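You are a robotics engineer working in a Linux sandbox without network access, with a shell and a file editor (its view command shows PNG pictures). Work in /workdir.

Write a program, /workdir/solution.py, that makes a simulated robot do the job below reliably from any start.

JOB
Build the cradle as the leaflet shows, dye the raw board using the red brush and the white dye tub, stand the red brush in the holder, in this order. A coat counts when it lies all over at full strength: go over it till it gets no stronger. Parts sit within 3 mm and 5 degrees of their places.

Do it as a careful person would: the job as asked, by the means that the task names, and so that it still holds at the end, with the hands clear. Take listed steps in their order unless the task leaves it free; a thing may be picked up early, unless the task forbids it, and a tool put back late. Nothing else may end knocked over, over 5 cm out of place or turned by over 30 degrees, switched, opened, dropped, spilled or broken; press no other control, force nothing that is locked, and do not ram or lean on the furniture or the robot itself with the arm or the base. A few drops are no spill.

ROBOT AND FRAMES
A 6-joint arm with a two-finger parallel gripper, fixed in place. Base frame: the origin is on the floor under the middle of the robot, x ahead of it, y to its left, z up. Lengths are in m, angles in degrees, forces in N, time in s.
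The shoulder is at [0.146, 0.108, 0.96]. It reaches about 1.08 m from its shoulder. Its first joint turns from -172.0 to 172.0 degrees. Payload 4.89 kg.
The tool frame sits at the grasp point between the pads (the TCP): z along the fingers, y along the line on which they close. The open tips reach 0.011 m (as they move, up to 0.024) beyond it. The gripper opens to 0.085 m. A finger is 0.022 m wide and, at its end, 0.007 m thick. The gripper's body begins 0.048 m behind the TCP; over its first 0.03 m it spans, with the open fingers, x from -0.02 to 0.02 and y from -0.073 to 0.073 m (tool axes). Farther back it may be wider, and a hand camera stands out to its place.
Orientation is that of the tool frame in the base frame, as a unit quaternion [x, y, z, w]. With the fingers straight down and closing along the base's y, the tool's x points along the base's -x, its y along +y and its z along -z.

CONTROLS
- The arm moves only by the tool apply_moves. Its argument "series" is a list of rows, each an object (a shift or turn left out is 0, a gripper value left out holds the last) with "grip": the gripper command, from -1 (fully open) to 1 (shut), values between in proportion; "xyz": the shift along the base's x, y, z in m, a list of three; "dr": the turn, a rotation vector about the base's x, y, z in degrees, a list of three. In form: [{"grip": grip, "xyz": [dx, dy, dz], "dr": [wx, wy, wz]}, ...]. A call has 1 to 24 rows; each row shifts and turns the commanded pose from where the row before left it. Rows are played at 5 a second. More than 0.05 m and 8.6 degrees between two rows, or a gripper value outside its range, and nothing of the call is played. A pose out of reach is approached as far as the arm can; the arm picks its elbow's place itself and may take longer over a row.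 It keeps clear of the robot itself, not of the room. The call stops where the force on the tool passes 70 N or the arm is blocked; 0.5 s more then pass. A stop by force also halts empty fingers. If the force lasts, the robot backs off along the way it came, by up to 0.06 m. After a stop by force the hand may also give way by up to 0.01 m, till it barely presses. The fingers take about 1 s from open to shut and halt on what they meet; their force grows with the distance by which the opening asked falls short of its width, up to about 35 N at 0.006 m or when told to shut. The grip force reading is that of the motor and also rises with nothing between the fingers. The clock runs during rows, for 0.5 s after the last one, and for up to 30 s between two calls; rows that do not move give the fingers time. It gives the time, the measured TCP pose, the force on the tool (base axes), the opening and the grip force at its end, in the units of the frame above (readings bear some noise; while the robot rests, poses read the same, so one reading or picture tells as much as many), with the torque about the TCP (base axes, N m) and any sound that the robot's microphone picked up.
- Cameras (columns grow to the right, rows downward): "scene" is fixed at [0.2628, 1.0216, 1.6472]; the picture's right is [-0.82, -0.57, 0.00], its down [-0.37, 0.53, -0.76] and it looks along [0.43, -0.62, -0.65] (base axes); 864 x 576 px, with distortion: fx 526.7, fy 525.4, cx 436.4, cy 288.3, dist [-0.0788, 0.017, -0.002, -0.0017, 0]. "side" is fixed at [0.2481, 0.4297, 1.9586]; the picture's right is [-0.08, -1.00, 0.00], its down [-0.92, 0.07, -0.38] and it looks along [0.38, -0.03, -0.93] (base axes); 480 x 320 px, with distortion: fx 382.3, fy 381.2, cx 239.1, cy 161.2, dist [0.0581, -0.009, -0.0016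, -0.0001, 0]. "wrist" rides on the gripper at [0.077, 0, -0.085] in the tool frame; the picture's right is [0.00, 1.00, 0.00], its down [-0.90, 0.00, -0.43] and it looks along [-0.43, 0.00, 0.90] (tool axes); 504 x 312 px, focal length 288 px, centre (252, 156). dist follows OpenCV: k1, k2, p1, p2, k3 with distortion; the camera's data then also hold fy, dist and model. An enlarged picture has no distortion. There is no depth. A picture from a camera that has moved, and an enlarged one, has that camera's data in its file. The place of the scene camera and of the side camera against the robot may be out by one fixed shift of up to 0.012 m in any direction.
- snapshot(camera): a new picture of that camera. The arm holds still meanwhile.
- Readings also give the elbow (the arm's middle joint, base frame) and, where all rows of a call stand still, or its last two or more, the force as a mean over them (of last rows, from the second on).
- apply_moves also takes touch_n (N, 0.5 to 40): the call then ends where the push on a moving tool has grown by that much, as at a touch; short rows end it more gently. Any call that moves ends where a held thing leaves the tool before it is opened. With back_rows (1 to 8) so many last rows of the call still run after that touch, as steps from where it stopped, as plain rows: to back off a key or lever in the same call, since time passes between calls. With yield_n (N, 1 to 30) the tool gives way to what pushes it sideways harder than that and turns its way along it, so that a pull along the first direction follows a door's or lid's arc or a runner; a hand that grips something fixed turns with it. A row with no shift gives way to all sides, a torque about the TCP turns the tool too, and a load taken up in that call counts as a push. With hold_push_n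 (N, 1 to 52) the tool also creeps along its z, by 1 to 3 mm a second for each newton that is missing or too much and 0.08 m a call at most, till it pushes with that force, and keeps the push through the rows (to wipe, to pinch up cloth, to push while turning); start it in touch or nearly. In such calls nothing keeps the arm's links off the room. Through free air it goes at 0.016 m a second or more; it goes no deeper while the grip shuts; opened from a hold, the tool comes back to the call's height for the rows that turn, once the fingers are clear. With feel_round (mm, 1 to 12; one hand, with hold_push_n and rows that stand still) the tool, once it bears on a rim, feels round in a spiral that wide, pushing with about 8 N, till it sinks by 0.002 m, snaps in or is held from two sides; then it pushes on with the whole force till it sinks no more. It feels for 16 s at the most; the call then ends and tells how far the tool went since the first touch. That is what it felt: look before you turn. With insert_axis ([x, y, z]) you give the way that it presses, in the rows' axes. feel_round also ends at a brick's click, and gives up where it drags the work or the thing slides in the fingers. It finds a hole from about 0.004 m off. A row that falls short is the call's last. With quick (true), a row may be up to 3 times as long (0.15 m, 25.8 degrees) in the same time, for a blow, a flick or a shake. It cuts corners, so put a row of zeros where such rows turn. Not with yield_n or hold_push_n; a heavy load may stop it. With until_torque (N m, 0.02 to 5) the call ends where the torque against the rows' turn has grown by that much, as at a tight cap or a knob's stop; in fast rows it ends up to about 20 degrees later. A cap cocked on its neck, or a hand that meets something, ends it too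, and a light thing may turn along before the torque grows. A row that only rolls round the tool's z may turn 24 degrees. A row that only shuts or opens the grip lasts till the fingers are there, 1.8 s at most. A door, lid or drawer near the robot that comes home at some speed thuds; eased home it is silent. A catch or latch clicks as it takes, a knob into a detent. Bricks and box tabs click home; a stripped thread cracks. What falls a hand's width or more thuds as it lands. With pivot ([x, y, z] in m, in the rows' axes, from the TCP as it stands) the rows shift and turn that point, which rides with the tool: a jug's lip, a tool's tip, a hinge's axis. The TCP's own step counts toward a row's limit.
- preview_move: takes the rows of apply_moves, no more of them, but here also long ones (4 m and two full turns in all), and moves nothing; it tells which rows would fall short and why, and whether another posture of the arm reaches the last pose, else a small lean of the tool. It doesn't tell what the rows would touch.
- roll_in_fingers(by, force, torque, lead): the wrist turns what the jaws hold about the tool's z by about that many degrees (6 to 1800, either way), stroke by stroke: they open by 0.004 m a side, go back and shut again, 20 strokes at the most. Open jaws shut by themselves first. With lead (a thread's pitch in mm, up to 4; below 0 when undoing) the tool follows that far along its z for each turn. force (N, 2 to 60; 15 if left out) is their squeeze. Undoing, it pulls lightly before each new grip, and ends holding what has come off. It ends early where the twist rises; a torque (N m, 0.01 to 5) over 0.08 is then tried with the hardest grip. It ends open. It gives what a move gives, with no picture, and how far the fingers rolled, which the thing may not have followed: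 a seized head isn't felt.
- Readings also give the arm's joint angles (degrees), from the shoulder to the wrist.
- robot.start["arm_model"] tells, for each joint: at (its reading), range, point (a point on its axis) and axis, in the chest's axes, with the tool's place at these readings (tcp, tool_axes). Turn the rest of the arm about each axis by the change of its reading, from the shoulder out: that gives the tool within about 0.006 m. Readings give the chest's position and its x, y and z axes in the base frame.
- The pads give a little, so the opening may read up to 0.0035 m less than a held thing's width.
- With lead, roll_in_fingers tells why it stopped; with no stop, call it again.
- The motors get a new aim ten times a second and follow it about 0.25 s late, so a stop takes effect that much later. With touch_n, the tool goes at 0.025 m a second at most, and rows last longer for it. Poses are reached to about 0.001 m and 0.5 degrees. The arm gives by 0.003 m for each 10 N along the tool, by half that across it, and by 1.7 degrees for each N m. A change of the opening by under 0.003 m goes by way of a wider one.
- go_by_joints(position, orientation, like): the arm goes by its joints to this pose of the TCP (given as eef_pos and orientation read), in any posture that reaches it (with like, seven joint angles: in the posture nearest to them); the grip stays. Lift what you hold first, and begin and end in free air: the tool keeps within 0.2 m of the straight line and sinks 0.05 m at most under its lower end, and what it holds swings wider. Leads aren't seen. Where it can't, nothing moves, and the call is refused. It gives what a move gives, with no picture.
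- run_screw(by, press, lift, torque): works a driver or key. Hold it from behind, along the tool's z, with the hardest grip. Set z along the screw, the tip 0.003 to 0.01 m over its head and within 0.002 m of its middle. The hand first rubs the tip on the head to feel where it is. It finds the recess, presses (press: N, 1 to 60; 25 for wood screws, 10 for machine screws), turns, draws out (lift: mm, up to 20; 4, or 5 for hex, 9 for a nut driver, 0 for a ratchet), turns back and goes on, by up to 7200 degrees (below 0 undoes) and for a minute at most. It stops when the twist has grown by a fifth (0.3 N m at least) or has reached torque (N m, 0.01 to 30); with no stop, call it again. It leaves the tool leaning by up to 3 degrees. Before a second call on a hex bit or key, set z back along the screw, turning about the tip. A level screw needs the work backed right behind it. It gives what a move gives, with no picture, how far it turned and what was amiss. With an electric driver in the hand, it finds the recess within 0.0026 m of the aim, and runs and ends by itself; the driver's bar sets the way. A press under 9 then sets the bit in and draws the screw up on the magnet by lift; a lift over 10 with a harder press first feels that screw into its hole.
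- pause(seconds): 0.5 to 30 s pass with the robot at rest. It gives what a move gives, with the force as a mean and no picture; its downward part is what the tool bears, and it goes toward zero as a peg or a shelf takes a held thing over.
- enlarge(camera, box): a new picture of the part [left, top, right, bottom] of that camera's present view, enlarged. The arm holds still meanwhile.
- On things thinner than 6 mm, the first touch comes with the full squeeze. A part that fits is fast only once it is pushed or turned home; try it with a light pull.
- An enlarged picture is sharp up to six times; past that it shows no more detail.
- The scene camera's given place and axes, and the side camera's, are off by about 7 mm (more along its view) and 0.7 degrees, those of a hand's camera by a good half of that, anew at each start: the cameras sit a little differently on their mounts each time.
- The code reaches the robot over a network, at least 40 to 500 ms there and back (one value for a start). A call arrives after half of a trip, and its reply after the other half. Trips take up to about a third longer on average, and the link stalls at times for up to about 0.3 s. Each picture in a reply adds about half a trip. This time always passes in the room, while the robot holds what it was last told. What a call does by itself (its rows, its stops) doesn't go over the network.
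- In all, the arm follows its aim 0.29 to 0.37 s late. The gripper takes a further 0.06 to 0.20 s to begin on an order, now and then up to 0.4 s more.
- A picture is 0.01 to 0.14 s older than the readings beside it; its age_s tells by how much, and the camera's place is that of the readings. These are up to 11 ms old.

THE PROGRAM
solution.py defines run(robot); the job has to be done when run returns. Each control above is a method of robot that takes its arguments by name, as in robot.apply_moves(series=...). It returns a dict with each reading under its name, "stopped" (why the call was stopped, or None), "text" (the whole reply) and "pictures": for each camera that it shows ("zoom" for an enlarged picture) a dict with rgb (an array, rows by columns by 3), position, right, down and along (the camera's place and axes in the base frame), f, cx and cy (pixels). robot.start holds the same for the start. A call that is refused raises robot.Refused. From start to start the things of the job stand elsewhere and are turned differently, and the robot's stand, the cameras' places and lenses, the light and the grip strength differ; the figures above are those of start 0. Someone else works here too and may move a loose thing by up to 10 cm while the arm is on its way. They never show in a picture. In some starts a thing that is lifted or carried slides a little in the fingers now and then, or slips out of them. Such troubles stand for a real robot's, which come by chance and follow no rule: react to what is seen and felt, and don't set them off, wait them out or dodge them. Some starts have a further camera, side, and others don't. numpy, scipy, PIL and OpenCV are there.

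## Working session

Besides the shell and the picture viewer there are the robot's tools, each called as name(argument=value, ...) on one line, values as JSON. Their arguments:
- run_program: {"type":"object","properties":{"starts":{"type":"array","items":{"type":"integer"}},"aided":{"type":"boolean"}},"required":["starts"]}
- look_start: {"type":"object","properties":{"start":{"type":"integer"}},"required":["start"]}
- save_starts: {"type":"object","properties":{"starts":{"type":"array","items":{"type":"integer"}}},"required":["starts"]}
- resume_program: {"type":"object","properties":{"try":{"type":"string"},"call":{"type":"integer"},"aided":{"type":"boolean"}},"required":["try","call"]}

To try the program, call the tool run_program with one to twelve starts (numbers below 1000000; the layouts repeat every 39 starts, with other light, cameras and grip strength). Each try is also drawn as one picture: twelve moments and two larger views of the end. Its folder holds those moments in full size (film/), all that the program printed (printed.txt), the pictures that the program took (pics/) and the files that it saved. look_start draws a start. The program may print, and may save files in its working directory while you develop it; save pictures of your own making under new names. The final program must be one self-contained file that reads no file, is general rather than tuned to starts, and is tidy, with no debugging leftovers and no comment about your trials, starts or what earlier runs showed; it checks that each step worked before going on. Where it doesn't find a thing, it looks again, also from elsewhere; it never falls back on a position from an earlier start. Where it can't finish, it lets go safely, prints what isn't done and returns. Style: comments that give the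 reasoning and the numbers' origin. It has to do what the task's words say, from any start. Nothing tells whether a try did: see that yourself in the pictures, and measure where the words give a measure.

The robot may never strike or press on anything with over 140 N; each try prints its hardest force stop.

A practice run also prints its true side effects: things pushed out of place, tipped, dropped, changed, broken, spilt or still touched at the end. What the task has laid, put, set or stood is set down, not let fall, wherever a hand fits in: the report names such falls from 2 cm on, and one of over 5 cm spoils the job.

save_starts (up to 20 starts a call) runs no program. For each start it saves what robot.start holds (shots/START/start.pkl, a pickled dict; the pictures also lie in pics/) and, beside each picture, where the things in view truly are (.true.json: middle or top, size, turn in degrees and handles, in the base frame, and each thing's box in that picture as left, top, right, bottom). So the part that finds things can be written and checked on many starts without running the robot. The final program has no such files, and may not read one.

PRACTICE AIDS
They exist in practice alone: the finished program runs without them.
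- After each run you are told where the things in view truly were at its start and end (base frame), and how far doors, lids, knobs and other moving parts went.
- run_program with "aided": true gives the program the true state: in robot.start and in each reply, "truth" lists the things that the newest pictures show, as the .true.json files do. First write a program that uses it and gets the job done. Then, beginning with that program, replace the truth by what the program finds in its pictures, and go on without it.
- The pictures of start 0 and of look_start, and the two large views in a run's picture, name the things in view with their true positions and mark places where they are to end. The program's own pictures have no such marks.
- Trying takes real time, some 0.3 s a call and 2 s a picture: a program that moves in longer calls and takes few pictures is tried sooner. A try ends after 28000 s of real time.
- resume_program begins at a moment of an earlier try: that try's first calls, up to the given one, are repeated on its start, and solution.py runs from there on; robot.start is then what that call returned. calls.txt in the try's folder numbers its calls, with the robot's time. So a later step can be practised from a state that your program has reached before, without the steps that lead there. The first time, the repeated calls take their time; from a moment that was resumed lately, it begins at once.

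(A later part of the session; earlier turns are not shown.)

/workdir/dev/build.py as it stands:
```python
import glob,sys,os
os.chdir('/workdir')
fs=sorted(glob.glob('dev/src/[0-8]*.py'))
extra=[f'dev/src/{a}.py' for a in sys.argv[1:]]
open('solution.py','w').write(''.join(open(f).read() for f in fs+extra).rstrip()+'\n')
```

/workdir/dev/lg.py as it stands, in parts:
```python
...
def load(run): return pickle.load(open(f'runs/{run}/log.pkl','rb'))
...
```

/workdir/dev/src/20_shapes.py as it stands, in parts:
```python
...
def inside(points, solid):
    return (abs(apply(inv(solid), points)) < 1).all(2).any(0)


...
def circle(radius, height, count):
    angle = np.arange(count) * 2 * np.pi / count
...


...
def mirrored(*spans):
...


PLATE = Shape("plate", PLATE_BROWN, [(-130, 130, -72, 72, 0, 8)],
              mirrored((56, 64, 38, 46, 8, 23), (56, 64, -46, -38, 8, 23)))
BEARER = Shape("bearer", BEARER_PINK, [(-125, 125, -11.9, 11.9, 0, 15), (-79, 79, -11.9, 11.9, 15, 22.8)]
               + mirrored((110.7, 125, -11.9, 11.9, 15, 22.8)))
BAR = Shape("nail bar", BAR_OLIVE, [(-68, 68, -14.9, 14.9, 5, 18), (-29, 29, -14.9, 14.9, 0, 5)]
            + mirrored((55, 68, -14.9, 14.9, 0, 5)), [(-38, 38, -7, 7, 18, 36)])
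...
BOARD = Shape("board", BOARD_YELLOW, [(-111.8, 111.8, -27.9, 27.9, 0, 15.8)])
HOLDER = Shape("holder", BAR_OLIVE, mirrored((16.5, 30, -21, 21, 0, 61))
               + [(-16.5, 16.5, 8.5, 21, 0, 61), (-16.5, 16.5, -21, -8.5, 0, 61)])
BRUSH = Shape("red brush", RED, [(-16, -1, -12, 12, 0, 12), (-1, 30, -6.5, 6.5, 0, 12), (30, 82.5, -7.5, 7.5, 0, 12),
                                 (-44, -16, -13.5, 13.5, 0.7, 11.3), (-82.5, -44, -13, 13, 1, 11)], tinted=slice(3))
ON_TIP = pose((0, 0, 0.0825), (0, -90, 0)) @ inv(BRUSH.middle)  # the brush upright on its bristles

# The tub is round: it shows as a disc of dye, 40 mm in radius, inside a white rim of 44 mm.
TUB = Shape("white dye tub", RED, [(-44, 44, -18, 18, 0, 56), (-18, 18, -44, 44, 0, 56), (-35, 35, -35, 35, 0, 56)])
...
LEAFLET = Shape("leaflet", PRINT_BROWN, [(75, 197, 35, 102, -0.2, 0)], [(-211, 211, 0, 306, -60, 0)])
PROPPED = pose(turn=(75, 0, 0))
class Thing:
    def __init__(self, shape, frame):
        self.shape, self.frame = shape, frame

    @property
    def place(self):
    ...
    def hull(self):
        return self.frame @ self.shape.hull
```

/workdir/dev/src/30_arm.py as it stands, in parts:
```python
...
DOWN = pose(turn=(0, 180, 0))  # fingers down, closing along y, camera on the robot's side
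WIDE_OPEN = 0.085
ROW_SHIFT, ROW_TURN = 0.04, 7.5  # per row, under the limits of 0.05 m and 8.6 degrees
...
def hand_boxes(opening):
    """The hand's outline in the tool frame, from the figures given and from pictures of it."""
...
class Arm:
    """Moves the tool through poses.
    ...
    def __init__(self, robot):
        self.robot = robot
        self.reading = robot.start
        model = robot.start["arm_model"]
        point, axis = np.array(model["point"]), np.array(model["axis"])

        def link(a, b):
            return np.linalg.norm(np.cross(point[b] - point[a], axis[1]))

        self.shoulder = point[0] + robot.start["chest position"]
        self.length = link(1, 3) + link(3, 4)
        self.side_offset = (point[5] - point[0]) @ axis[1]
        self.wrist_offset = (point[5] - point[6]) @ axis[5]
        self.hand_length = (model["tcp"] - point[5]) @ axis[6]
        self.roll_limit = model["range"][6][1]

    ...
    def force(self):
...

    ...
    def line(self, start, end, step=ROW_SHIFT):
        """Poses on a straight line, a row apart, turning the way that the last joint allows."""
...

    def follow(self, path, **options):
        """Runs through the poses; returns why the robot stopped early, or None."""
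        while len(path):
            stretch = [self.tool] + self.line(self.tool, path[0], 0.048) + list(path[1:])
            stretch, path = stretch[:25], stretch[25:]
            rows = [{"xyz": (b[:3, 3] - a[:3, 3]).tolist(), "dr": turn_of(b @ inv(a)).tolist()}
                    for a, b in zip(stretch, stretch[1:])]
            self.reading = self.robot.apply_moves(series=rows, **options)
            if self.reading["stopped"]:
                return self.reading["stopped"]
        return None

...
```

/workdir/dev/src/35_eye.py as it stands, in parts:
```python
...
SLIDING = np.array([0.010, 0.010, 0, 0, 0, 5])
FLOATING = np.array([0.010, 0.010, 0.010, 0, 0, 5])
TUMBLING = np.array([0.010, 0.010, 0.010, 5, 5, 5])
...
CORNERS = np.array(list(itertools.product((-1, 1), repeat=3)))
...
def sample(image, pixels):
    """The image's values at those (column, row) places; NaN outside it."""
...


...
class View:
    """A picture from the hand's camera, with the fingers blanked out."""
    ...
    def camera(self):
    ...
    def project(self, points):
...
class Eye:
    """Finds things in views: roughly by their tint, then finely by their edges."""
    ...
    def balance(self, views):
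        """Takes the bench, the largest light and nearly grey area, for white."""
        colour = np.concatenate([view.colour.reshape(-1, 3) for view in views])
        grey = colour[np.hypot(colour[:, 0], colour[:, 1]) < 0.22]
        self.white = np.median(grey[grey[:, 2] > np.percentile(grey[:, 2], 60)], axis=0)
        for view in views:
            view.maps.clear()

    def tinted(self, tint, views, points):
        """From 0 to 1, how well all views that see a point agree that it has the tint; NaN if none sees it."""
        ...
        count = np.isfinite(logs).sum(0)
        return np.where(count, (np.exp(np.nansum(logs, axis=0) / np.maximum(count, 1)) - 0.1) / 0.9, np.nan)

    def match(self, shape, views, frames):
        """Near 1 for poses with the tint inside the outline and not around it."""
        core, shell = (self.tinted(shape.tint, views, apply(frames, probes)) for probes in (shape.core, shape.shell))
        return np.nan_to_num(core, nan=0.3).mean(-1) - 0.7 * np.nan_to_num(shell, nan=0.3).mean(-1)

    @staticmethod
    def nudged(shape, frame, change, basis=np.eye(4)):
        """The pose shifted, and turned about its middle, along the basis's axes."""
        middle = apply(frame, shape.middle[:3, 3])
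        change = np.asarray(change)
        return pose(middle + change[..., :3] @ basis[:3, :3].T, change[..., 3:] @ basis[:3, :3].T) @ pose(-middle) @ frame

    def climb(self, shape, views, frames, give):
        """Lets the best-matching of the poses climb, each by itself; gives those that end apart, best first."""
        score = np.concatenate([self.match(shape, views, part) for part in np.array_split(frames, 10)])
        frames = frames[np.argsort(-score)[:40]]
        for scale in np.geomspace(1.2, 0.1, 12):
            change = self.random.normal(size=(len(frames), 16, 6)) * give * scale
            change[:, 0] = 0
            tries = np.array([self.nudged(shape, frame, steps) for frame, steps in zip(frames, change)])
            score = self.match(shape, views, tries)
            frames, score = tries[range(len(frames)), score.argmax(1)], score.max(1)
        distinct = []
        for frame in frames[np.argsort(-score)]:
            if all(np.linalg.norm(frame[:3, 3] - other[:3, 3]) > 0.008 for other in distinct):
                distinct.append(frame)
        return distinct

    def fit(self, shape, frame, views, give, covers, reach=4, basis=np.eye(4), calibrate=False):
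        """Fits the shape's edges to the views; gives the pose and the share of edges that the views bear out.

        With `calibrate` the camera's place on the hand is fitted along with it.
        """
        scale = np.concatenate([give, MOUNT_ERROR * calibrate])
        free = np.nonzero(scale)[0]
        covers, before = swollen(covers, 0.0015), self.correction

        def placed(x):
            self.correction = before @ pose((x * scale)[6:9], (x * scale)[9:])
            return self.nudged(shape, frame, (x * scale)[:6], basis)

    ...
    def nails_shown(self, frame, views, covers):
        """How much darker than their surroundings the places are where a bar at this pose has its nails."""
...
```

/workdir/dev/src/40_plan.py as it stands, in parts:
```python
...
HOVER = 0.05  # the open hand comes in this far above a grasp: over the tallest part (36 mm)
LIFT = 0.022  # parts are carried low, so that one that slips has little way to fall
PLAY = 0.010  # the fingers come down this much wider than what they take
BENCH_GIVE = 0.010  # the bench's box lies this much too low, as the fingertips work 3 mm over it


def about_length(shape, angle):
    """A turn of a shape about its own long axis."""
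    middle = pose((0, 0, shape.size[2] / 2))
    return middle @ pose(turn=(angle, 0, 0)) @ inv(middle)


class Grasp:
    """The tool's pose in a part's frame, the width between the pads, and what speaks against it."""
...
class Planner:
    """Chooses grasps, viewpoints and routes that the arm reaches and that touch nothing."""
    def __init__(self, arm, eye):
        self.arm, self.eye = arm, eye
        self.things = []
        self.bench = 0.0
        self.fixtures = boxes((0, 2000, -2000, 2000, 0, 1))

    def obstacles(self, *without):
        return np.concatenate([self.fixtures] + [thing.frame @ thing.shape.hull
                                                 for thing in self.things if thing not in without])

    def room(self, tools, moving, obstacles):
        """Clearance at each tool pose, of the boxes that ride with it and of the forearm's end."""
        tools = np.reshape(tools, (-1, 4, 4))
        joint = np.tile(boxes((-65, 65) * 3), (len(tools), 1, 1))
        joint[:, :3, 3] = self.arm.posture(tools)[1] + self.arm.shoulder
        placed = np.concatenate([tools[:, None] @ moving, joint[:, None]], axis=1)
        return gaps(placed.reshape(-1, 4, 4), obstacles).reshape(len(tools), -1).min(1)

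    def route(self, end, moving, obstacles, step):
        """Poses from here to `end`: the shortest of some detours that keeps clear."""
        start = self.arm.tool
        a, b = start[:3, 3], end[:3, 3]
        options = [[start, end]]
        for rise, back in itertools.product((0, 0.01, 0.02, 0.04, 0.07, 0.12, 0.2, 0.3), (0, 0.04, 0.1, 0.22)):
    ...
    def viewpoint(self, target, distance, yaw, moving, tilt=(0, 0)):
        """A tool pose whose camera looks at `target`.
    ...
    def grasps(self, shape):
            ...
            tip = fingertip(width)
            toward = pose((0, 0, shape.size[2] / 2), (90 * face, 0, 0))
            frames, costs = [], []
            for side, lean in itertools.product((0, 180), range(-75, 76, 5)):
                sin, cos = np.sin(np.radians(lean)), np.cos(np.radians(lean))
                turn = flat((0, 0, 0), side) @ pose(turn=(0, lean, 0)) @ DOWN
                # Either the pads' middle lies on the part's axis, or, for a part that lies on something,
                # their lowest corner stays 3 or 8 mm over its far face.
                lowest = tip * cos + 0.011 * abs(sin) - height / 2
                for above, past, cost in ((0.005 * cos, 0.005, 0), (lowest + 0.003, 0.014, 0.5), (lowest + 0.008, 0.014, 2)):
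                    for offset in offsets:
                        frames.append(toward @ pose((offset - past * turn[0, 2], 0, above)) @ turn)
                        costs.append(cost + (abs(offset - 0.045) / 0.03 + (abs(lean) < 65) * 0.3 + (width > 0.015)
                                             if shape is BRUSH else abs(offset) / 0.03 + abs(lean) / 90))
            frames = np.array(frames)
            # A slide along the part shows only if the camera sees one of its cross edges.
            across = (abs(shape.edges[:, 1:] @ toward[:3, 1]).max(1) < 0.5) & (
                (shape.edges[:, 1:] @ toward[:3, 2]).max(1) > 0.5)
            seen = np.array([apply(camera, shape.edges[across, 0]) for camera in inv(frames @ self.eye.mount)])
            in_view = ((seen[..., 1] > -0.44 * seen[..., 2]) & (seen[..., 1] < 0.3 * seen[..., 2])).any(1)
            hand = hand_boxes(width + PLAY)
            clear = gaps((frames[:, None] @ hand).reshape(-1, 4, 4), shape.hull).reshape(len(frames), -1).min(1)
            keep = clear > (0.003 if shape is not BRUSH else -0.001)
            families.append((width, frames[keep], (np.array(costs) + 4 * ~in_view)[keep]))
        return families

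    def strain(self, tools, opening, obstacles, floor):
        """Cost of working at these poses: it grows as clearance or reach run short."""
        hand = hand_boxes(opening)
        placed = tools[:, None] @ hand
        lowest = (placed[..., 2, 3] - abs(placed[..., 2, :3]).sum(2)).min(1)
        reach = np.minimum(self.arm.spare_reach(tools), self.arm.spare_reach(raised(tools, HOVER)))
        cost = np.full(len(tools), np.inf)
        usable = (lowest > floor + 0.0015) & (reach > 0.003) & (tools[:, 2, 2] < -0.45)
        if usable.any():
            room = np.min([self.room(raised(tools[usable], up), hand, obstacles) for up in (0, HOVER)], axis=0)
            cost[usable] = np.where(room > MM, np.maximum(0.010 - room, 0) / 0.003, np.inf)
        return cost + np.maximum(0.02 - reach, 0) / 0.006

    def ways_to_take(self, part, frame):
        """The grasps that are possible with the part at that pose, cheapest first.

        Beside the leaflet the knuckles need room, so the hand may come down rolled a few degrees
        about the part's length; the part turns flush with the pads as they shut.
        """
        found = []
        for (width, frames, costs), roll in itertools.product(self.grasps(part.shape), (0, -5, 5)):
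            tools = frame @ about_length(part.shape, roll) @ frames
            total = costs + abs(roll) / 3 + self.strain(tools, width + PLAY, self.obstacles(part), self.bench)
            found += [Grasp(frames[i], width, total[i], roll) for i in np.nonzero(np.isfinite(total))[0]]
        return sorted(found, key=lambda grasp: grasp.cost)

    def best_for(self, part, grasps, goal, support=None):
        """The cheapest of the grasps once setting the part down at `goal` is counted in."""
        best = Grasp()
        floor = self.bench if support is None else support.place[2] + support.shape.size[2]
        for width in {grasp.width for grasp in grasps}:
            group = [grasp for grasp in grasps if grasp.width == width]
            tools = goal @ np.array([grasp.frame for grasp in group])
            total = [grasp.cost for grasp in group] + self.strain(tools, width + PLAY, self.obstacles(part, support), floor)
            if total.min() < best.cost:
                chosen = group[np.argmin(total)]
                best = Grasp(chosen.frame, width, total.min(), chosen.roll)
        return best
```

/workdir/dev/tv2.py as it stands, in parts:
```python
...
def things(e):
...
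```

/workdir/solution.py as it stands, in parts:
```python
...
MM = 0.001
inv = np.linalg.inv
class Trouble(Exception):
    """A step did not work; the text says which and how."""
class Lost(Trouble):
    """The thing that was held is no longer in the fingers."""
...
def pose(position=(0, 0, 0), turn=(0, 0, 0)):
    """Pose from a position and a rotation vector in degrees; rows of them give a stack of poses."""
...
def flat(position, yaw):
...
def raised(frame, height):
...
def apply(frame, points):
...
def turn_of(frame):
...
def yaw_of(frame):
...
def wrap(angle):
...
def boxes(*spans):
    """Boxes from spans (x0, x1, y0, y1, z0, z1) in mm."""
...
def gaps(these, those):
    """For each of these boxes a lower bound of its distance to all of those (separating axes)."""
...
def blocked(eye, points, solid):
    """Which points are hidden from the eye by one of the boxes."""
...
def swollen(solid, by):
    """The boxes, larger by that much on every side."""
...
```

View /workdir/dev/s.png

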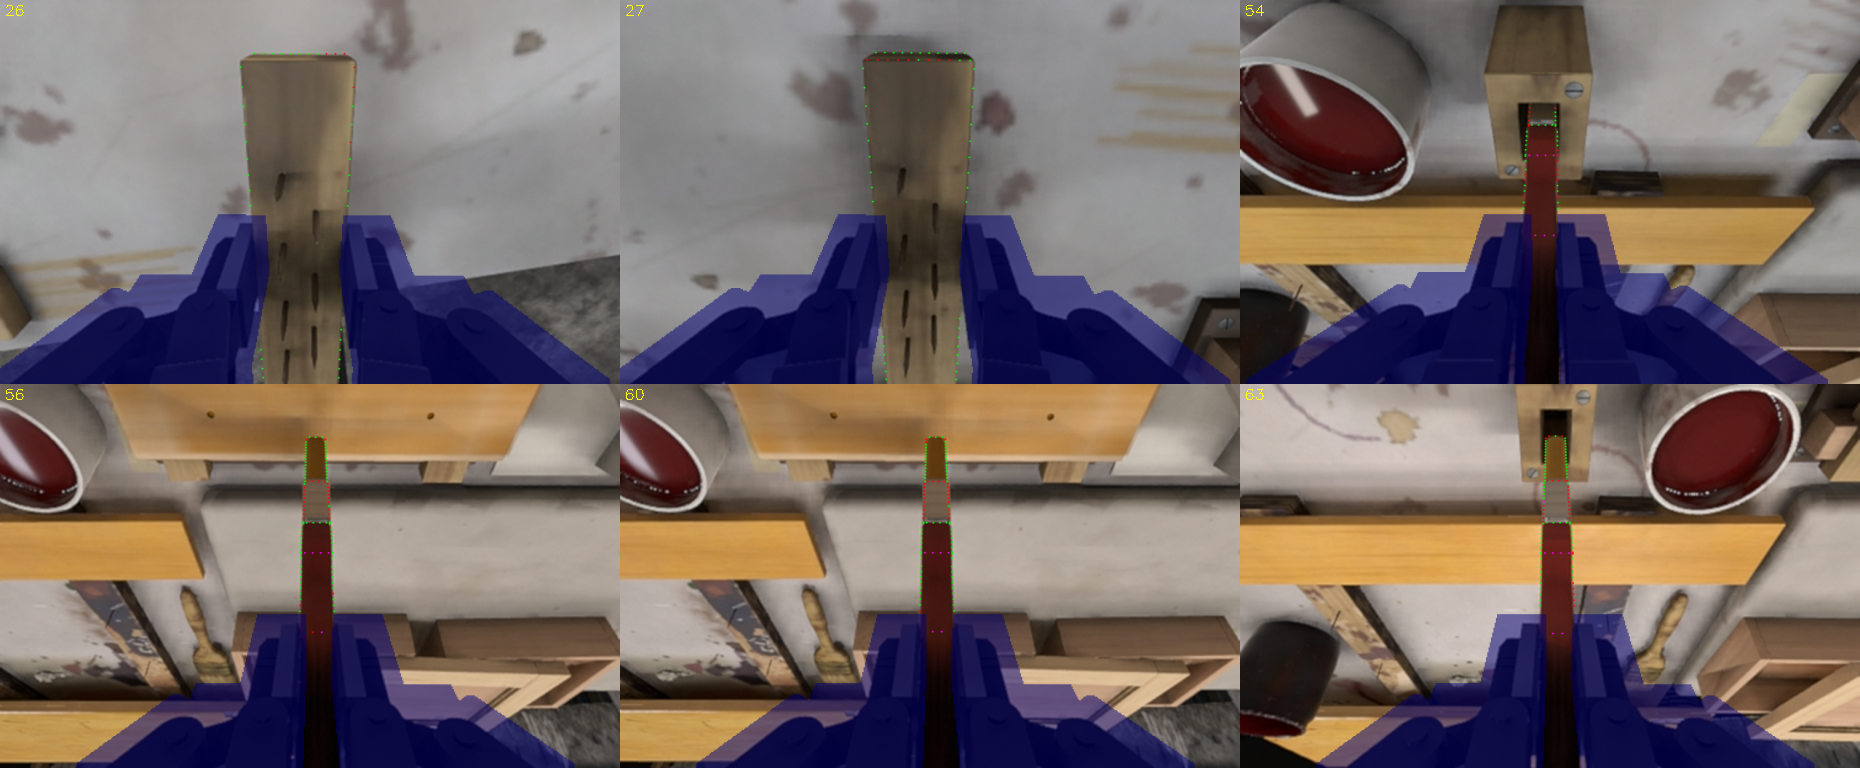

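```bash
cd /workdir; python3 - <<'E'
p='dev/src/35_eye.py'; s=open(p).read()
s=s.replace('''    @staticmethod
    def nudged(shape, frame, change, basis=np.eye(4)):
        """The pose shifted, and turned about its middle, along the basis's axes."""
        middle = apply(frame, shape.middle[:3, 3])
        change = np.asarray(change)
        return pose(middle + change[..., :3] @ basis[:3, :3].T, change[..., 3:] @ basis[:3, :3].T) @ pose(-middle) @ frame

    def climb(self, shape, views, frames, give):''','''    @staticmethod
    def nudged(shape, frame, change, pivot=None):
        """The pose shifted along and turned about the pivot's axes; by default the base's, at its middle."""
        if pivot is None:
            pivot = pose(apply(frame, shape.core.mean(0)))
        return pivot @ pose(change[..., :3], change[..., 3:]) @ inv(pivot) @ frame

    def climb(self, shape, views, frames, give, pivot=None):''')
s=s.replace("self.nudged(shape, frame, steps) for","self.nudged(shape, frame, steps, pivot) for")
s=s.replace("reach=4, basis=np.eye(4), calibrate=False","reach=4, pivot=None, calibrate=False").replace("(x * scale)[:6], basis)","(x * scale)[:6], pivot)")
open(p,'w').write(s)

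p='dev/src/30_arm.py'; s=open(p).read()
a=s.index("    def follow(self"); 
s=s[:a]+'''    def play(self, rows, **options):
        """Plays rows; returns whether they ended at a touch that was asked for."""
        self.last = self.tool
        self.reading = self.robot.apply_moves(series=rows, **options)
        stop = self.reading["stopped"] or ""
        touched = "as much as was asked" in stop
        if stop and not touched:
            self.reading = self.robot.pause(seconds=1)  # lets the fingers close up if they are empty
        if self.opening < self.holding - 0.006:
            self.holding = 0
            raise Lost("it slipped out of the fingers")
        if stop and not touched:
            raise Trouble(f"the arm was stopped: {stop}")
        return touched

    def follow(self, path, **options):
        """Runs through the poses; returns whether that ended at a touch."""
        while len(path):
            stretch = [self.tool] + self.line(self.tool, path[0], 0.048) + list(path[1:])
            stretch, path = stretch[:23], stretch[23:]
            rows = [{"xyz": (b[:3, 3] - a[:3, 3]).tolist(), "dr": turn_of(b @ inv(a)).tolist()}
                    for a, b in zip(stretch, stretch[1:])]
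            if self.play(rows + [{}, {}], **options):  # the still rows let it come to rest
                return True
        return False

    def straight(self, end, step=ROW_SHIFT, **options):
        return self.follow(self.line(self.tool, end, step), **options)

    def settle(self, target, within=0.0007):
        """Corrects the pose till it is that close to the target; each move jitters by 0.4 mm."""
        for _ in range(4):
            off = target @ inv(self.tool)
            if abs(target - self.tool)[:3, 3].max() < within and np.linalg.norm(turn_of(off)) < 0.25:
                break
            self.straight(target)

    def creep(self, target, step, touch):
        """Goes to the target in corrected steps; returns whether it touched something on the way."""
        return any(self.straight(waypoint, touch_n=touch) for waypoint in self.line(self.tool, target, step))

    def grip(self, opening):
        """Sets the fingers to that opening; 0 shuts them with the full force."""
        self.holding = 0
        self.play([{"grip": float(np.clip(1 - 2 * opening / WIDE_OPEN, -1, 1))}])


'''
s=s.replace('''        self.reading = robot.start
''','''        self.reading = robot.start
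        self.last = self.tool  # where the latest call began
        self.holding = 0  # the width of what is held
''')
open(p,'w').write(s)

p='dev/src/40_plan.py'; s=open(p).read()
s=s.replace('''    middle = pose((0, 0, shape.size[2] / 2))
    return middle @ pose(turn=(angle, 0, 0)) @ inv(middle)
''','''    return shape.middle @ pose(turn=(angle, 0, 0)) @ inv(shape.middle)


def lowest(solid):
    return (solid[..., 2, 3] - abs(solid[..., 2, :3]).sum(-1)).min(-1)


def highest(solid):
    return (solid[..., 2, 3] + abs(solid[..., 2, :3]).sum(-1)).max(-1)


def squared(frame):
    """The pose, turned about its origin till its most upright axis is quite upright."""
    up = frame[2, :3]
    axis = frame[:3, abs(up).argmax()] * np.sign(up[abs(up).argmax()])
    turn = Rotation.align_vectors([(0, 0, 1)], [axis])[0].as_rotvec(degrees=True)
    return pose(frame[:3, 3], turn) @ pose(-frame[:3, 3]) @ frame


def resting(shape, frame, level):
    """The pose, raised or lowered till the shape touches that level."""
    return raised(frame, level - lowest(frame @ shape.hull))
''')
s=s.replace('''        return np.concatenate([self.fixtures] + [thing.frame @ thing.shape.hull
                                                 for thing in self.things if thing not in without])
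''','''        return np.concatenate([self.fixtures] + [thing.hull for thing in self.things if thing not in without])
''')
s=s.replace("lowest = tip * cos + 0.011 * abs(sin) - height / 2","deepest = tip * cos + 0.011 * abs(sin) - height / 2").replace("(lowest + 0.003, 0.014, 0.5), (lowest + 0.008, 0.014, 2)","(deepest + 0.003, 0.014, 0.5), (deepest + 0.008, 0.014, 2)")
s=s.replace('''        placed = tools[:, None] @ hand
        lowest = (placed[..., 2, 3] - abs(placed[..., 2, :3]).sum(2)).min(1)
''','').replace("usable = (lowest > floor + 0.0015)","usable = (lowest(tools[:, None] @ hand) > floor + 0.0015)")
s=s.replace("abs(offset) / 0.03 + abs(lean) / 90))","abs(offset) / 0.03 + (lean / 45) ** 2))")
s=s.replace('''            in_view = ((seen[..., 1] > -0.44 * seen[..., 2]) & (seen[..., 1] < 0.3 * seen[..., 2])).any(1)''','''            down, far = seen[..., 1] / seen[..., 2], seen[..., 2]
            in_view = ((down > -0.46) & (down < 0.3) & (far < (0.25 if shape is BRUSH else 0.16))).any(1)''')
a=s.index("    def best_for(self")
s=s[:a]+'''    def best_for(self, part, grasps, goals):
        """The cheapest of the grasps once holding the part at each of the goals is counted in."""
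        best = Grasp()
        for width in {grasp.width for grasp in grasps}:
            group = [grasp for grasp in grasps if grasp.width == width]
            frames = np.array([grasp.frame for grasp in group])
            total = np.array([grasp.cost for grasp in group]) + np.mean(
                [self.strain(goal @ frames, width + PLAY, self.obstacles(part)) for goal in goals], axis=0)
            if total.min() < best.cost:
                chosen = group[np.argmin(total)]
                best = Grasp(chosen.frame, width, total.min(), chosen.roll)
        return best

    def spots(self, part, rests, toward):
        """Free places on the bench for a part, in any of those postures, the nearest on the way first."""
        shape, obstacles = part.shape, self.obstacles(part)[1:]
        grid = [(u, v, 0) for u in np.arange(-0.5, 0.45, 0.03) for v in np.arange(-0.03, self.front, 0.03)]
        places = apply(self.origin, grid)
        way = np.linalg.norm(places - part.place, axis=1) + 0.5 * np.linalg.norm(places - toward, axis=1)
        for place in places[np.argsort(way)]:
            for yaw, rest in itertools.product(range(0, 360, 45), rests):
                spot = resting(shape, flat(place, yaw_of(self.origin) + yaw) @ rest @ inv(shape.middle), self.bench)
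                corners = apply(inv(self.origin) @ spot @ shape.hull, CORNERS)
                if corners[..., 1].max() < self.front - 0.015 and gaps(spot @ shape.hull, obstacles).min() > 0.02:
                    yield spot

    def by_way_of(self, part, grasps, goals):
        """A grasp and a place to set the part down, from which a second grasp takes it to one of the goals.

        A part that lies on the wrong face has to stand on its end in between: the hand can turn it
        by a quarter about the line between the pads, but not about its length.
        """
        face = part.frame[2, :3] @ goals[0][2, :3] > 0.7
        rests = [np.eye(4)] if face else [pose(turn=(0, 90, 0)), pose(turn=(0, -90, 0))]
        best, best_spot, tried = Grasp(), None, 0
        for spot in itertools.islice(self.spots(part, rests, goals[0][:3, 3]), 400):
            first = self.best_for(part, grasps, [spot])
            if first.cost + 1 < best.cost:
                onward = self.ways_to_take(part, spot, rolls=(0,))
                first.cost += min(self.best_for(part, onward, [goal]).cost for goal in goals)
                tried += 1
                if first.cost < best.cost:
                    best, best_spot = first, spot
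            if best.cost < 3 + tried / 4:  # the longer the search, the less choosy
                break
        return best, best_spot


'''
s=s.replace("def strain(self, tools, opening, obstacles, floor):","def strain(self, tools, opening, obstacles):")
s=s.replace("> floor + 0.0015)","> self.floor(tools) + 0.0015)")
s=s.replace("def ways_to_take(self, part, frame):","def ways_to_take(self, part, frame, rolls=(0, -5, 5)):").replace("self.grasps(part.shape), (0, -5, 5))","self.grasps(part.shape), rolls)").replace("self.obstacles(part), self.bench)","self.obstacles(part))")
s=s.replace('''        self.bench = 0.0
        self.fixtures = boxes((0, 2000, -2000, 2000, 0, 1))

''','''        self.fixtures = boxes((0, 2000, -2000, 2000, 0, 1))
        self.origin, self.bench, self.front = np.eye(4), 0.0, 0.0

    def lay_out(self, plate):
        """Takes the plate's frame (y toward the robot) for the bench's.

        Behind the plate the bench is cluttered, so that part of it counts as one obstacle in two steps.
        Bench and plate lie 10 mm too low here, as the fingertips work 3 mm over them; see floor().
        """
        self.origin, self.bench = plate, plate[2, 3]
        self.fixtures = plate @ boxes((-1500, 1000, -1000, 300, -100, -10), (-130, 130, -72, 72, -10, -2),
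                                      (-1500, 1000, -1000, -95, 0, 40), (-1500, 1000, -1000, -210, 0, 150))

    def floor(self, tools):
        """The height of bench or plate under each of the tool poses."""
        local = apply(inv(self.origin), tools[:, :3, 3])
        return self.bench + PLATE.size[2] * (abs(local[:, :2]) < PLATE.size[:2] / 2 + 0.04).all(1)

''')
s=s.replace('''BENCH_GIVE = 0.010  # the bench's box lies this much too low, as the fingertips work 3 mm over it
''','')
open(p,'w').write(s)

p='dev/src/20_shapes.py'; s=open(p).read()
s=s.replace('''              mirrored((56, 64, 38, 46, 8, 23), (56, 64, -46, -38, 8, 23)))
''','''              mirrored((56, 64, 38, 46, 8, 23), (56, 64, -46, -38, 8, 23)))
PLATE.hull = PLATE.hull[1:]  # its dowels alone: the planner counts the plate itself to the bench
''')
s=s.replace('''        self.shape, self.frame = shape, frame
''','''        self.shape, self.frame = shape, frame
        self.unsure = False  # it may no longer be where it was last seen
''')
open(p,'w').write(s)
E
cat > dev/src/50_scout.py <<'E'
# ---------------------------------------------------------------- keeping track of the things
PARTS = (BEARER, BAR, BOARD)
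BENCH_WHITE = (-190, 190), (-1, 0.08), (-0.45, 1)
HALF_TURN = flat((0, 0, 0), 180)
FOUND = 0.5  # the share of a thing's edges that a picture must bear out; a true fit has about 0.8
# Rows of survey poses (x, z and the y's), high over everything on the bench; the second is a second look.
SWEEPS = ((0.55, 1.25, (-0.2, 0.15, 0.5)), (0.66, 1.28, (0.65, 0.32, 0.0, -0.35)))


class Scout:
    """Moves the hand about and knows where the things are."""

    def __init__(self, robot):
        self.arm = Arm(robot)
        self.eye = Eye(robot, self.arm)
        self.plan = Planner(self.arm, self.eye)
        self.things = self.plan.things
        self.held = self.grasp = None  # the thing in the fingers, and the tool's pose in its frame

    def all_of(self, *shapes):
        return [thing for thing in self.things if thing.shape in shapes]

    def others(self, thing):
        """The boxes of all other things whose places are known."""
        return self.plan.obstacles(thing, *(other for other in self.things if other.unsure))

    def moving(self):
        hand = hand_boxes(self.arm.opening)
        return np.concatenate([hand, inv(self.grasp) @ self.held.shape.hull]) if self.held else hand

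    def travel(self, end):
        self.arm.follow(self.plan.route(end, self.moving(), self.plan.obstacles(self.held), 0.03 if self.held else ROW_SHIFT))

    def look(self):
        """Takes a picture, and notes any loose thing that is not where it should be in it."""
        view = self.eye.look()
        if self.held:
            self.held.frame = self.arm.tool @ inv(self.grasp)
        for thing in self.all_of(TUB, BRUSH, *PARTS):
            core = apply(thing.frame, thing.shape.core)
            like = self.eye.tinted(thing.shape.tint, [view], core[~blocked(view.camera[:3, 3], core, self.others(thing))])
            like = like[np.isfinite(like)]
            if thing is not self.held and len(like) > 0.5 * len(core) and like.mean() < 0.25:
                thing.unsure = True
        return view

    def look_at(self, target, distance, yaw, tilt=(0, 0)):
        self.travel(self.plan.viewpoint(np.asarray(target), distance, yaw, self.moving(), tilt))
        return self.look()

    def look_round(self, target, distance):
        """Three views from different sides, which together give heights and tilts."""
        return [self.look_at(target, distance, yaw, tilt) for yaw, tilt in ((-45, (28, 0)), (0, (0, -15)), (45, (-28, 0)))]

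    def sweep(self, x, z, places):
        views = []
        for y in places:
            end = pose((x, y, z), (0, -15, 0)) @ DOWN
            self.travel(end) if self.things else self.arm.follow(self.arm.line(self.arm.tool, end) + [end])
            views.append(self.look())
        return views

    def search(self, shape, views, region, rests, give, covers):
        """Looks for a shape in a region (a box), in any yaw and in postures near those given.

        Gives the best pose, or None. Where `give` allows no change of height, the shape stands on the bench.
        """
        eye, found = self.eye, []
        for rest in rests:
            anchor = apply(rest, shape.core.mean(0))
            seeds = apply(region, eye.random.uniform(-1, 1, (60000, 3)))
            if not give[2]:
                seeds[:, 2] = self.plan.bench + anchor[2]
            seeds = seeds[eye.tinted(shape.tint, views, seeds) > 0.4]
            seeds = seeds[~inside(seeds, swollen(covers, 0.002))]
            if not len(seeds):
                continue
            count = 10000
            lean = eye.random.standard_t(2, (count, 3)).clip(-8, 8) * give[3:] * (1.5, 1.5, 0)
            frames = (flat(seeds[eye.random.integers(len(seeds), size=count)], eye.random.uniform(0, 360, count))
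                      @ pose(-anchor * 0, lean) @ pose(-anchor) @ rest)
            for frame in eye.climb(shape, views, frames, give)[:4]:
                for reach in (6, 3):
                    frame, borne = eye.fit(shape, frame, views, give, covers, reach)
                frame, extra = self.orient(shape, frame, views, covers)
                match = eye.match(shape, views, frame)
                if borne > FOUND and match > 0.25 and gaps(frame @ shape.solid, covers).min() > -0.006:
                    found.append((borne + match + extra, frame))
        return max(found, key=lambda item: item[0])[1] if found else None

    def orient(self, shape, frame, views, covers):
        """Turns a nail bar so that its row of four nails is where the model has it; says how plainly they show."""
        if shape is not BAR:
            return frame, 0
        shown = [self.eye.nails_shown(frame @ turn, views, covers) for turn in (np.eye(4), HALF_TURN)]
        return frame @ HALF_TURN if shown[1] > shown[0] else frame, 2 * max(shown)

    def strip(self, height=0):
        """The part of the bench that is worked on, from its front edge to the plate's back, as a box."""
        return self.plan.origin @ boxes((-750, 650, -90, 250, 0, 1 + height / MM))[0]

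    def discover(self, shape, views, region, rest, give):
        """Finds one more thing of that shape, with a second sweep from elsewhere if need be."""
        for again in (False, True):
            if again:
                views += self.sweep(*SWEEPS[1])
            frame = self.search(shape, views, region, [rest], give, self.others(None))
            if frame is not None and (shape is not TUB or self.is_white(frame, views)):
                self.things.append(Thing(shape, frame))
                return self.things[-1]
        raise Trouble(f"did not find the {shape.name}")

    def is_white(self, tub, views):
        """Whether a vessel's rim is about as light as the bench, unlike that of the dark pot."""
        rim = apply(tub, circle(0.042, 0.056, 24))
        lightness = np.concatenate([sample(view.colour, view.project(rim))[:, 2] for view in views])
        return np.nanmedian(lightness) - self.eye.white[2] > -0.7

    def survey(self):
        """Finds everything, and on the way the camera's true place on the hand."""
        views = self.sweep(*SWEEPS[0])
        self.eye.balance(views)
        plate = self.discover(PLATE, views, boxes((400, 1100, -500, 900, 720, 900))[0], np.eye(4), FLOATING)
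        if plate.frame[0, 1] > 0:
            plate.frame = plate.frame @ HALF_TURN
        self.plan.lay_out(plate.frame)
        # What stands tall has to be known before the hand comes lower.
        self.discover(LEAFLET, views, self.strip(), PROPPED, SLIDING)
        holder = self.discover(HOLDER, views, self.strip(), np.eye(4), SLIDING)
        brush = Thing(BRUSH, holder.frame @ IN_HOLDER)
        self.things.append(brush)
        # Seen from opposite sides and at a slant, the plate shows every error in the camera's given place.
        close = [self.look_at(plate.place, 0.32, yaw, tilt) for yaw, tilt in (
            (90, (25, 0)), (90, (0, 0)), (0, (0, -20)), (-90, (0, 0)), (-90, (-25, 0)))]
        before = self.plan.bench
        for reach in (10, 3):
            plate.frame, borne = self.eye.fit(PLATE, plate.frame, views + close, FLOATING, self.others(plate), reach, calibrate=True)
        if borne < FOUND:
            raise Trouble("could not calibrate the camera on the plate")
        self.plan.lay_out(plate.frame)
        for view in views:
            view.blank_out()
        for thing in self.all_of(LEAFLET, HOLDER):
            thing.frame = raised(thing.frame, self.plan.bench - before)
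            thing.frame = self.eye.fit(thing.shape, thing.frame, views + close, SLIDING, self.others(thing), 6)[0]
        brush.frame, brush.unsure = holder.frame @ IN_HOLDER, False
        for shape in (TUB, BOARD, BEARER, BEARER, BAR, BAR):
            self.discover(shape, views, self.strip(), np.eye(4), SLIDING)
        depths = np.arange(0.1, 0.4, 0.005)
        lines = apply(plate.frame, [(u, v, 0) for v in depths for u in np.arange(-0.5, 0.5, 0.01)])
        white = np.nan_to_num(self.eye.tinted(BENCH_WHITE, views, lines)).reshape(len(depths), -1).mean(1)
        self.plan.front = depths[white > 0.6 * white.max()].max()

    def locate(self, thing, views, give=SLIDING):
        """Refines a thing's pose; where the views do not show it there, it has to be searched for."""
        frame, borne = self.eye.fit(thing.shape, thing.frame, views, give, self.others(thing), 6)
        if borne < FOUND or self.eye.match(thing.shape, views, frame) < 0.15:
            thing.unsure = True
            raise Trouble(f"the {thing.shape.name} is not where it was")
        thing.frame, thing.unsure = frame, False

    def find_again(self, thing):
        """Searches for a thing that was moved or has fallen: first around its last place, then everywhere."""
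        shape = thing.shape
        rests, give = [np.eye(4)], SLIDING
        if shape is not TUB:
            rests, give = [about_length(shape, 90 * k) for k in range(4 if shape in (BEARER, BAR) else 1)], TUMBLING
        if shape is BRUSH:
            rests += [about_length(shape, 90), ON_TIP]
        centre = np.append(thing.place[:2], self.plan.bench + 0.03)
        for sweep in (None, *SWEEPS, None):
            if sweep:
                views, region = self.sweep(*sweep), self.strip(0.15)
            else:
                views, region = self.look_round(centre, 0.32), pose(centre) @ boxes((-200, 200, -200, 200, -30, 130))[0]
            frame = self.search(shape, views, region, rests, give, self.others(thing))
            if frame is None:
                continue
            thing.frame = frame
            if sweep or np.linalg.norm(frame[:2, 3] - centre[:2]) > 0.1:  # too far out to be measured well
                views = self.look_round(apply(frame, shape.middle[:3, 3]), 0.28)
                frame = self.search(shape, views, swollen(frame @ shape.hull, 0.03)[0], rests, give, self.others(thing))
                if frame is None:
                    continue
            thing.frame, thing.unsure = frame, False
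            level = resting(shape, squared(frame), self.plan.bench)
            if abs(apply(level @ shape.hull, CORNERS) - apply(frame @ shape.hull, CORNERS)).max() < 0.003:
                thing.frame = self.eye.fit(shape, level, views, SLIDING, self.others(thing), 2)[0]
            return
        raise Trouble(f"did not find the {shape.name} again")


E
cat > dev/src/60_hand.py <<'E'
# ---------------------------------------------------------------- taking and setting down
GIVE_ACROSS, GIVE_ALONG = 0.00015, 0.0003  # m per N: how the arm gives, by its data sheet
# How a held thing may have moved, about the TCP: across, between the pads, down; and the turns about these.
IN_FINGERS = np.array([0.001, 0.0015, 0.003, 0.4, 1.5, 0.4])


class Handler(Scout):
    """Takes things up, carries them and sets them down."""

    def headroom(self, part, frame):
        """How high a part must be over that pose to be free of whatever it sits in or on."""
        for height in (LIFT, 0.035, 0.05, 0.07, 0.1):
            if gaps(raised(frame, height) @ part.shape.hull, self.plan.obstacles(part)).min() > 0.006:
                break
        return height

    def spread(self, part, tool, width):
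        """Opens the fingers as wide as there is room for at that pose."""
        for opening in (width + 4 * PLAY, width + 2 * PLAY, width + PLAY):
            if self.plan.room([tool, raised(tool, HOVER)], hand_boxes(min(opening, WIDE_OPEN)), self.plan.obstacles(part)).min() > 0.008:
                break
        self.arm.grip(opening)

    @staticmethod
    def hover(part, tool):
        """The pose over a grasp at which the fingertips are clear of the part."""
        return raised(tool, max(HOVER, highest(part.hull) - tool[2, 3] + 0.036))

    def take(self, part, grasp):
        """Looks closely at the part, grips it and lifts it."""
        arm, shape, planned = self.arm, part.shape, part.frame
        held_as = about_length(shape, grasp.roll) @ grasp.frame
        self.spread(part, planned @ held_as, grasp.width)
        views = [self.look_at(apply(planned, shape.middle[:3, 3]), 0.27, yaw_of(planned @ held_as @ DOWN))]
        self.locate(part, views)
        self.travel(self.hover(part, part.frame @ held_as))
        views.append(self.look())
        self.locate(part, views[1:])  # someone may have moved it while the arm was on its way
        self.locate(part, views)
        part.frame = self.orient(shape, part.frame, views, self.others(part))[0]
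        if abs(apply(part.frame @ shape.hull, CORNERS) - apply(planned @ shape.hull, CORNERS)).max() > 0.006:
            raise Trouble(f"the {shape.name} lies otherwise than was planned for")
        tool = part.frame @ held_as
        part.unsure = True  # until it is in the fingers
        arm.settle(self.hover(part, tool), 0.0015)
        if arm.creep(tool, 0.017, touch=6):
            raise Trouble(f"the fingers met something on the way down to the {shape.name}")
        arm.settle(tool, MM)
        gripped = arm.tool
        arm.grip(0)
        if abs(arm.opening - grasp.width) > 0.005:
            raise Trouble(f"the fingers missed the {shape.name}")
        # The pads square and centre the part; along it and in height it stays as the tool found it.
        off = apply(inv(tool), gripped[:3, 3]) * (1, 0, 1)
        self.held, self.grasp = part, grasp.frame @ pose(off)
        arm.holding, part.unsure = arm.opening, False
        if arm.creep(raised(gripped, self.headroom(part, part.frame)), 0.015, touch=20):
            raise Trouble(f"the {shape.name} caught on something as it was lifted")
        self.measure_hold()

    def measure_hold(self):
        """Takes a picture and corrects how the held thing sits in the fingers."""
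        part, views, tool = self.held, [self.look()], self.arm.tool
        pivot, covers = flat(tool[:3, 3], yaw_of(tool @ flat((0, 0, 0), 90)) - 90), self.others(part)
        frame, borne = self.eye.fit(part.shape, part.frame, views, IN_FINGERS, covers, 10, pivot)
        if borne < FOUND:  # it slid farther than the edges lead
            give = IN_FINGERS * (3, 0.3, 2, 0, 5, 0)
            starts = self.eye.nudged(part.shape, part.frame, self.eye.random.normal(size=(3000, 6)) * give, pivot)
            fits = [self.eye.fit(part.shape, start, views, 2 * IN_FINGERS, covers, 10, pivot)
                    for start in self.eye.climb(part.shape, views, starts, give / 2, pivot)[:4]]
            frame, borne = max([(frame, borne)] + fits, key=lambda fit: fit[1])
        if borne < 0.7 * FOUND:
            raise Trouble(f"could not make out how the {part.shape.name} sits in the fingers")
        part.frame, self.grasp = frame, inv(frame) @ tool
        return views[0]

    def press_home(self, goal, force):
        """Lowers the held thing in short steps till it bears; returns how high over the goal it came to rest."""
        arm, tool = self.arm, goal @ self.grasp
        free = arm.force
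        for _ in range(40):
            push, left = arm.force - free, arm.tool[2, 3] - tool[2, 3]
            if push[2] > (3 if left < 0.002 else force) or left < -0.004:
                break
            # Where a dowel or a notch pushes it aside, that is the way in: go along with it.
            guided = abs(push[:2]) > 1.5
            tool[:2, 3] = np.where(guided, arm.tool[:2, 3] + push[:2] * GIVE_ACROSS, tool[:2, 3])
            arm.straight(raised(tool, left - np.clip(left / 2, 0.0015, 0.003 if push[2] < 2 else 0.002)))
        return arm.tool[2, 3] - tool[2, 3]

    def put(self, goal):
        """Carries the held thing to the goal, sets it down and lets go."""
        arm, part = self.arm, self.held
        height = self.headroom(part, goal)
        self.travel(raised(goal @ self.grasp, height))
        # If it does not go in at once, it is tried a little to each side, as far as the measuring may be out.
        for aside in ((0, 0), (0, 0), (1, 0), (-1, 0), (0, 1), (0, -1), (1.5, 1.5), (-1.5, -1.5), (1.5, -1.5), (-1.5, 1.5)):
            self.measure_hold()
            aim = pose((*np.multiply(aside, MM), 0)) @ goal
            if not np.isfinite(self.plan.strain((aim @ self.grasp)[None], arm.opening, self.plan.obstacles(part))[0]):
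                raise Trouble(f"the {part.shape.name} has slid too far in the fingers")
            arm.settle(raised(aim @ self.grasp, height - 0.004))
            if self.press_home(aim, 12) < 0.0028:
                return self.let_go()
            arm.creep(raised(arm.tool, goal[2, 3] + height - (arm.tool @ inv(self.grasp))[2, 3]), 0.015, touch=20)
        raise Trouble(f"the {part.shape.name} would not go into its place")

    def let_go(self):
        arm, part, tool = self.arm, self.held, self.arm.tool
        part.frame, self.held = tool @ inv(self.grasp), None
        self.spread(part, tool, arm.opening)
        if arm.creep(self.hover(part, tool), 0.025, touch=6):
            part.unsure = True
            raise Trouble(f"the fingers caught on the {part.shape.name}")

    def set_aside(self):
        """Sets the held part down on the nearest free place, on whichever face the present hold allows."""
        part = self.held
        part.frame = self.arm.tool @ inv(self.grasp)
        rest = pose(turn=turn_of(squared(part.frame)))
        for spot in self.plan.spots(part, [rest], part.place):
            if self.plan.strain((spot @ self.grasp)[None], self.arm.opening + PLAY, self.plan.obstacles(part))[0] < 3:
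                self.travel(raised(spot @ self.grasp, LIFT))
                self.press_home(raised(spot, -0.01), 3)
                part.unsure = True
                return self.let_go()
        raise Trouble(f"found no place to set the {part.shape.name} down")

    def bring(self, parts, goals):
        """Moves one of the parts to one of the goals or, where no one grasp does that, a stage toward it."""
        ways = {part: self.plan.ways_to_take(part, part.frame) for part in parts}
        grasp, part, goal = min(((self.plan.best_for(part, ways[part], [goal]), part, goal)
                                 for part in parts for goal in goals), key=lambda option: option[0].cost)
        if grasp.cost > 7:
            for other in parts:
                staged, spot = self.plan.by_way_of(other, ways[other], goals)
                if staged.cost + 1 < grasp.cost:
                    grasp, part, goal = staged, other, spot
        if grasp.frame is None:
            part.unsure = True
            raise Trouble(f"found no way to take the {part.shape.name}")
        self.take(part, grasp)
        self.put(goal)
        part.frame = resting(part.shape, squared(part.frame), lowest(goal @ part.shape.hull))
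        self.locate(part, [self.look_at(apply(goal, part.shape.middle[:3, 3]), 0.27, yaw_of(self.arm.tool @ DOWN))],
                    SLIDING if part.shape is not BRUSH else 0.4 * TUMBLING)


E
cat > dev/src/70_job.py <<'E'
# ---------------------------------------------------------------- the job
# The cradle as the leaflet shows it, in the plate's frame (x along it, y toward the robot): the bearers on
# the dowels, the bars in their notches with both rows of four nails toward -x, the board on the nails.
SEATS = ((BEARER, flat((0, -0.042, 0.009), 0)), (BEARER, flat((0, 0.042, 0.009), 0)),
         (BAR, flat((0.095, 0, 0.020), -90)), (BAR, flat((-0.095, 0, 0.020), -90)),
         (BOARD, flat((0, 0, 0.056), 0)))
LANES = (-0.014, 0.014)  # the brush is 26 mm wide and the board 56 mm
STROKE_END = 0.103  # the 10 mm thick tip stays on the board, whose ends are at 112 mm
BRUSH_PUSH = 3  # N: enough to lay dye on, too little to drag or tip the board on its nails
RAW_DEPTH = 0.30  # log(R / B) of the raw board against white; a full coat adds about 0.5


class Job(Handler):
    def __init__(self, robot):
        super().__init__(robot)
        self.coated = False
        self.depth = None  # the coat at the latest look

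    def goals(self, shape, seat):
        goal = self.plan.origin @ seat
        return [goal] if shape is BAR else [goal, goal @ HALF_TURN]

    def occupant(self, shape, seat):
        """The part that is in that seat, with some margin against the 3 mm and 5 degrees allowed."""
        for part, goal in itertools.product(self.all_of(shape), self.goals(shape, seat)):
            off = inv(goal) @ part.frame
            if np.linalg.norm(off[:2, 3]) < 0.0024 and abs(off[2, 3]) < 0.003 and np.linalg.norm(turn_of(off)) < 2.5:
                return part
        return None

    def open_seat(self):
        return next((seat for seat in SEATS if not self.occupant(*seat)), None)

    def brush_stands(self):
        """Whether the brush's tip is on the floor of the holder's slot, with the handle up."""
        brush = inv(self.all_of(HOLDER)[0].frame) @ self.all_of(BRUSH)[0].frame
        return not self.held and brush[2, 0] > 0.97 and (abs(apply(brush, TIP)) < (0.012, 0.008, 0.012)).all()

    def build(self, shape, seat):
        """Fills a seat, after clearing away any part that lies in the way from above."""
        settled = [self.occupant(*other) for other in itertools.takewhile(lambda other: other[1] is not seat, SEATS)]
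        settled += [self.occupant(*other) for other in SEATS if other[0] is shape]
        loose = [part for part in self.all_of(*PARTS) if part not in settled]
        goals = self.goals(shape, seat)
        shaft = np.concatenate([raised(goals[0], up) @ shape.hull for up in (0, 0.02, 0.04)])
        in_the_way = sorted((part for part in loose if gaps(part.hull, shaft).min() < 0.003), key=lambda part: -highest(part.hull))
        if in_the_way and in_the_way[0].shape is not shape:
            part = in_the_way[0]
            grasps = self.plan.ways_to_take(part, part.frame)
            if not grasps:
                raise Trouble(f"found no way to take the {part.shape.name} out of the way")
            self.take(part, grasps[0])
            return self.set_aside()
        self.bring(in_the_way[:1] or [part for part in loose if part.shape is shape], goals)

    def stand_brush(self):
        holder, brush = self.all_of(HOLDER)[0], self.all_of(BRUSH)[0]
        goals = [holder.frame @ turn @ IN_HOLDER for turn in (np.eye(4), HALF_TURN)]
        if not self.held:
            return self.bring([brush], goals)
        self.put(min(goals, key=lambda goal: np.linalg.norm(turn_of(inv(goal) @ brush.frame))))
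        self.locate(brush, self.look_round(apply(brush.frame, (0, 0, 0)), 0.25), 0.4 * TUMBLING)

    def upright_at(self, point):
        """The brush's pose with its tip at that point and its breadth across the board."""
        brush, yaw = self.all_of(BRUSH)[0], yaw_of(self.plan.origin)
        options = [flat(point, yaw + turn) @ ON_TIP for turn in (0, 180)]
        return max(options, key=lambda frame: frame[:3, 1] @ brush.frame[:3, 1])

    def take_brush(self):
        brush, tub, holder = (self.all_of(shape)[0] for shape in (BRUSH, TUB, HOLDER))
        board = self.occupant(*SEATS[-1])
        views = self.look_round(holder.place + (0, 0, 0.08), 0.25)
        self.locate(holder, views)
        self.locate(brush, views, 0.4 * TUMBLING)
        points = [*apply(board.frame, [(x, y, 0.016) for x in (-STROKE_END, STROKE_END) for y in LANES]), tub.place + (0, 0, 0.014)]
        ways = [grasp for grasp in self.plan.ways_to_take(brush, brush.frame, rolls=(0,)) if grasp.width < 0.015]
        grasp = self.plan.best_for(brush, ways, [self.upright_at(point) for point in points])
        if grasp.frame is None:
            raise Trouble("found no grasp of the brush that reaches tub and board")
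        self.take(brush, grasp)

    def dip(self):
        """Dips the bristles, and lets them drain over the dye so that they do not drip on the way."""
        arm, tub = self.arm, self.all_of(TUB)[0]

        def tool(height):
            return self.upright_at(tub.place + (0, 0, height)) @ self.grasp

        self.locate(tub, [self.look_at(tub.place + (0, -0.07, 0.056), 0.3, 0)])
        self.travel(tool(0.08))
        self.locate(tub, [self.measure_hold()])
        arm.settle(tool(0.08), 0.003)
        touched = arm.creep(tool(0.014), 0.035, touch=3)  # the dye stands 38 mm high, the bristles are 38 mm long
        arm.play([{}] * 5)
        arm.straight(tool(0.05), 0.01)
        arm.play([{}] * 24)
        arm.straight(tool(0.085), 0.01)
        if touched:
            tub.unsure = True
            raise Trouble("the brush met something in the tub")

    def paint(self, board, lane):
        """Four strokes along one half of the board, beginning and ending in its middle."""
        arm = self.arm

        def tool(x, height):
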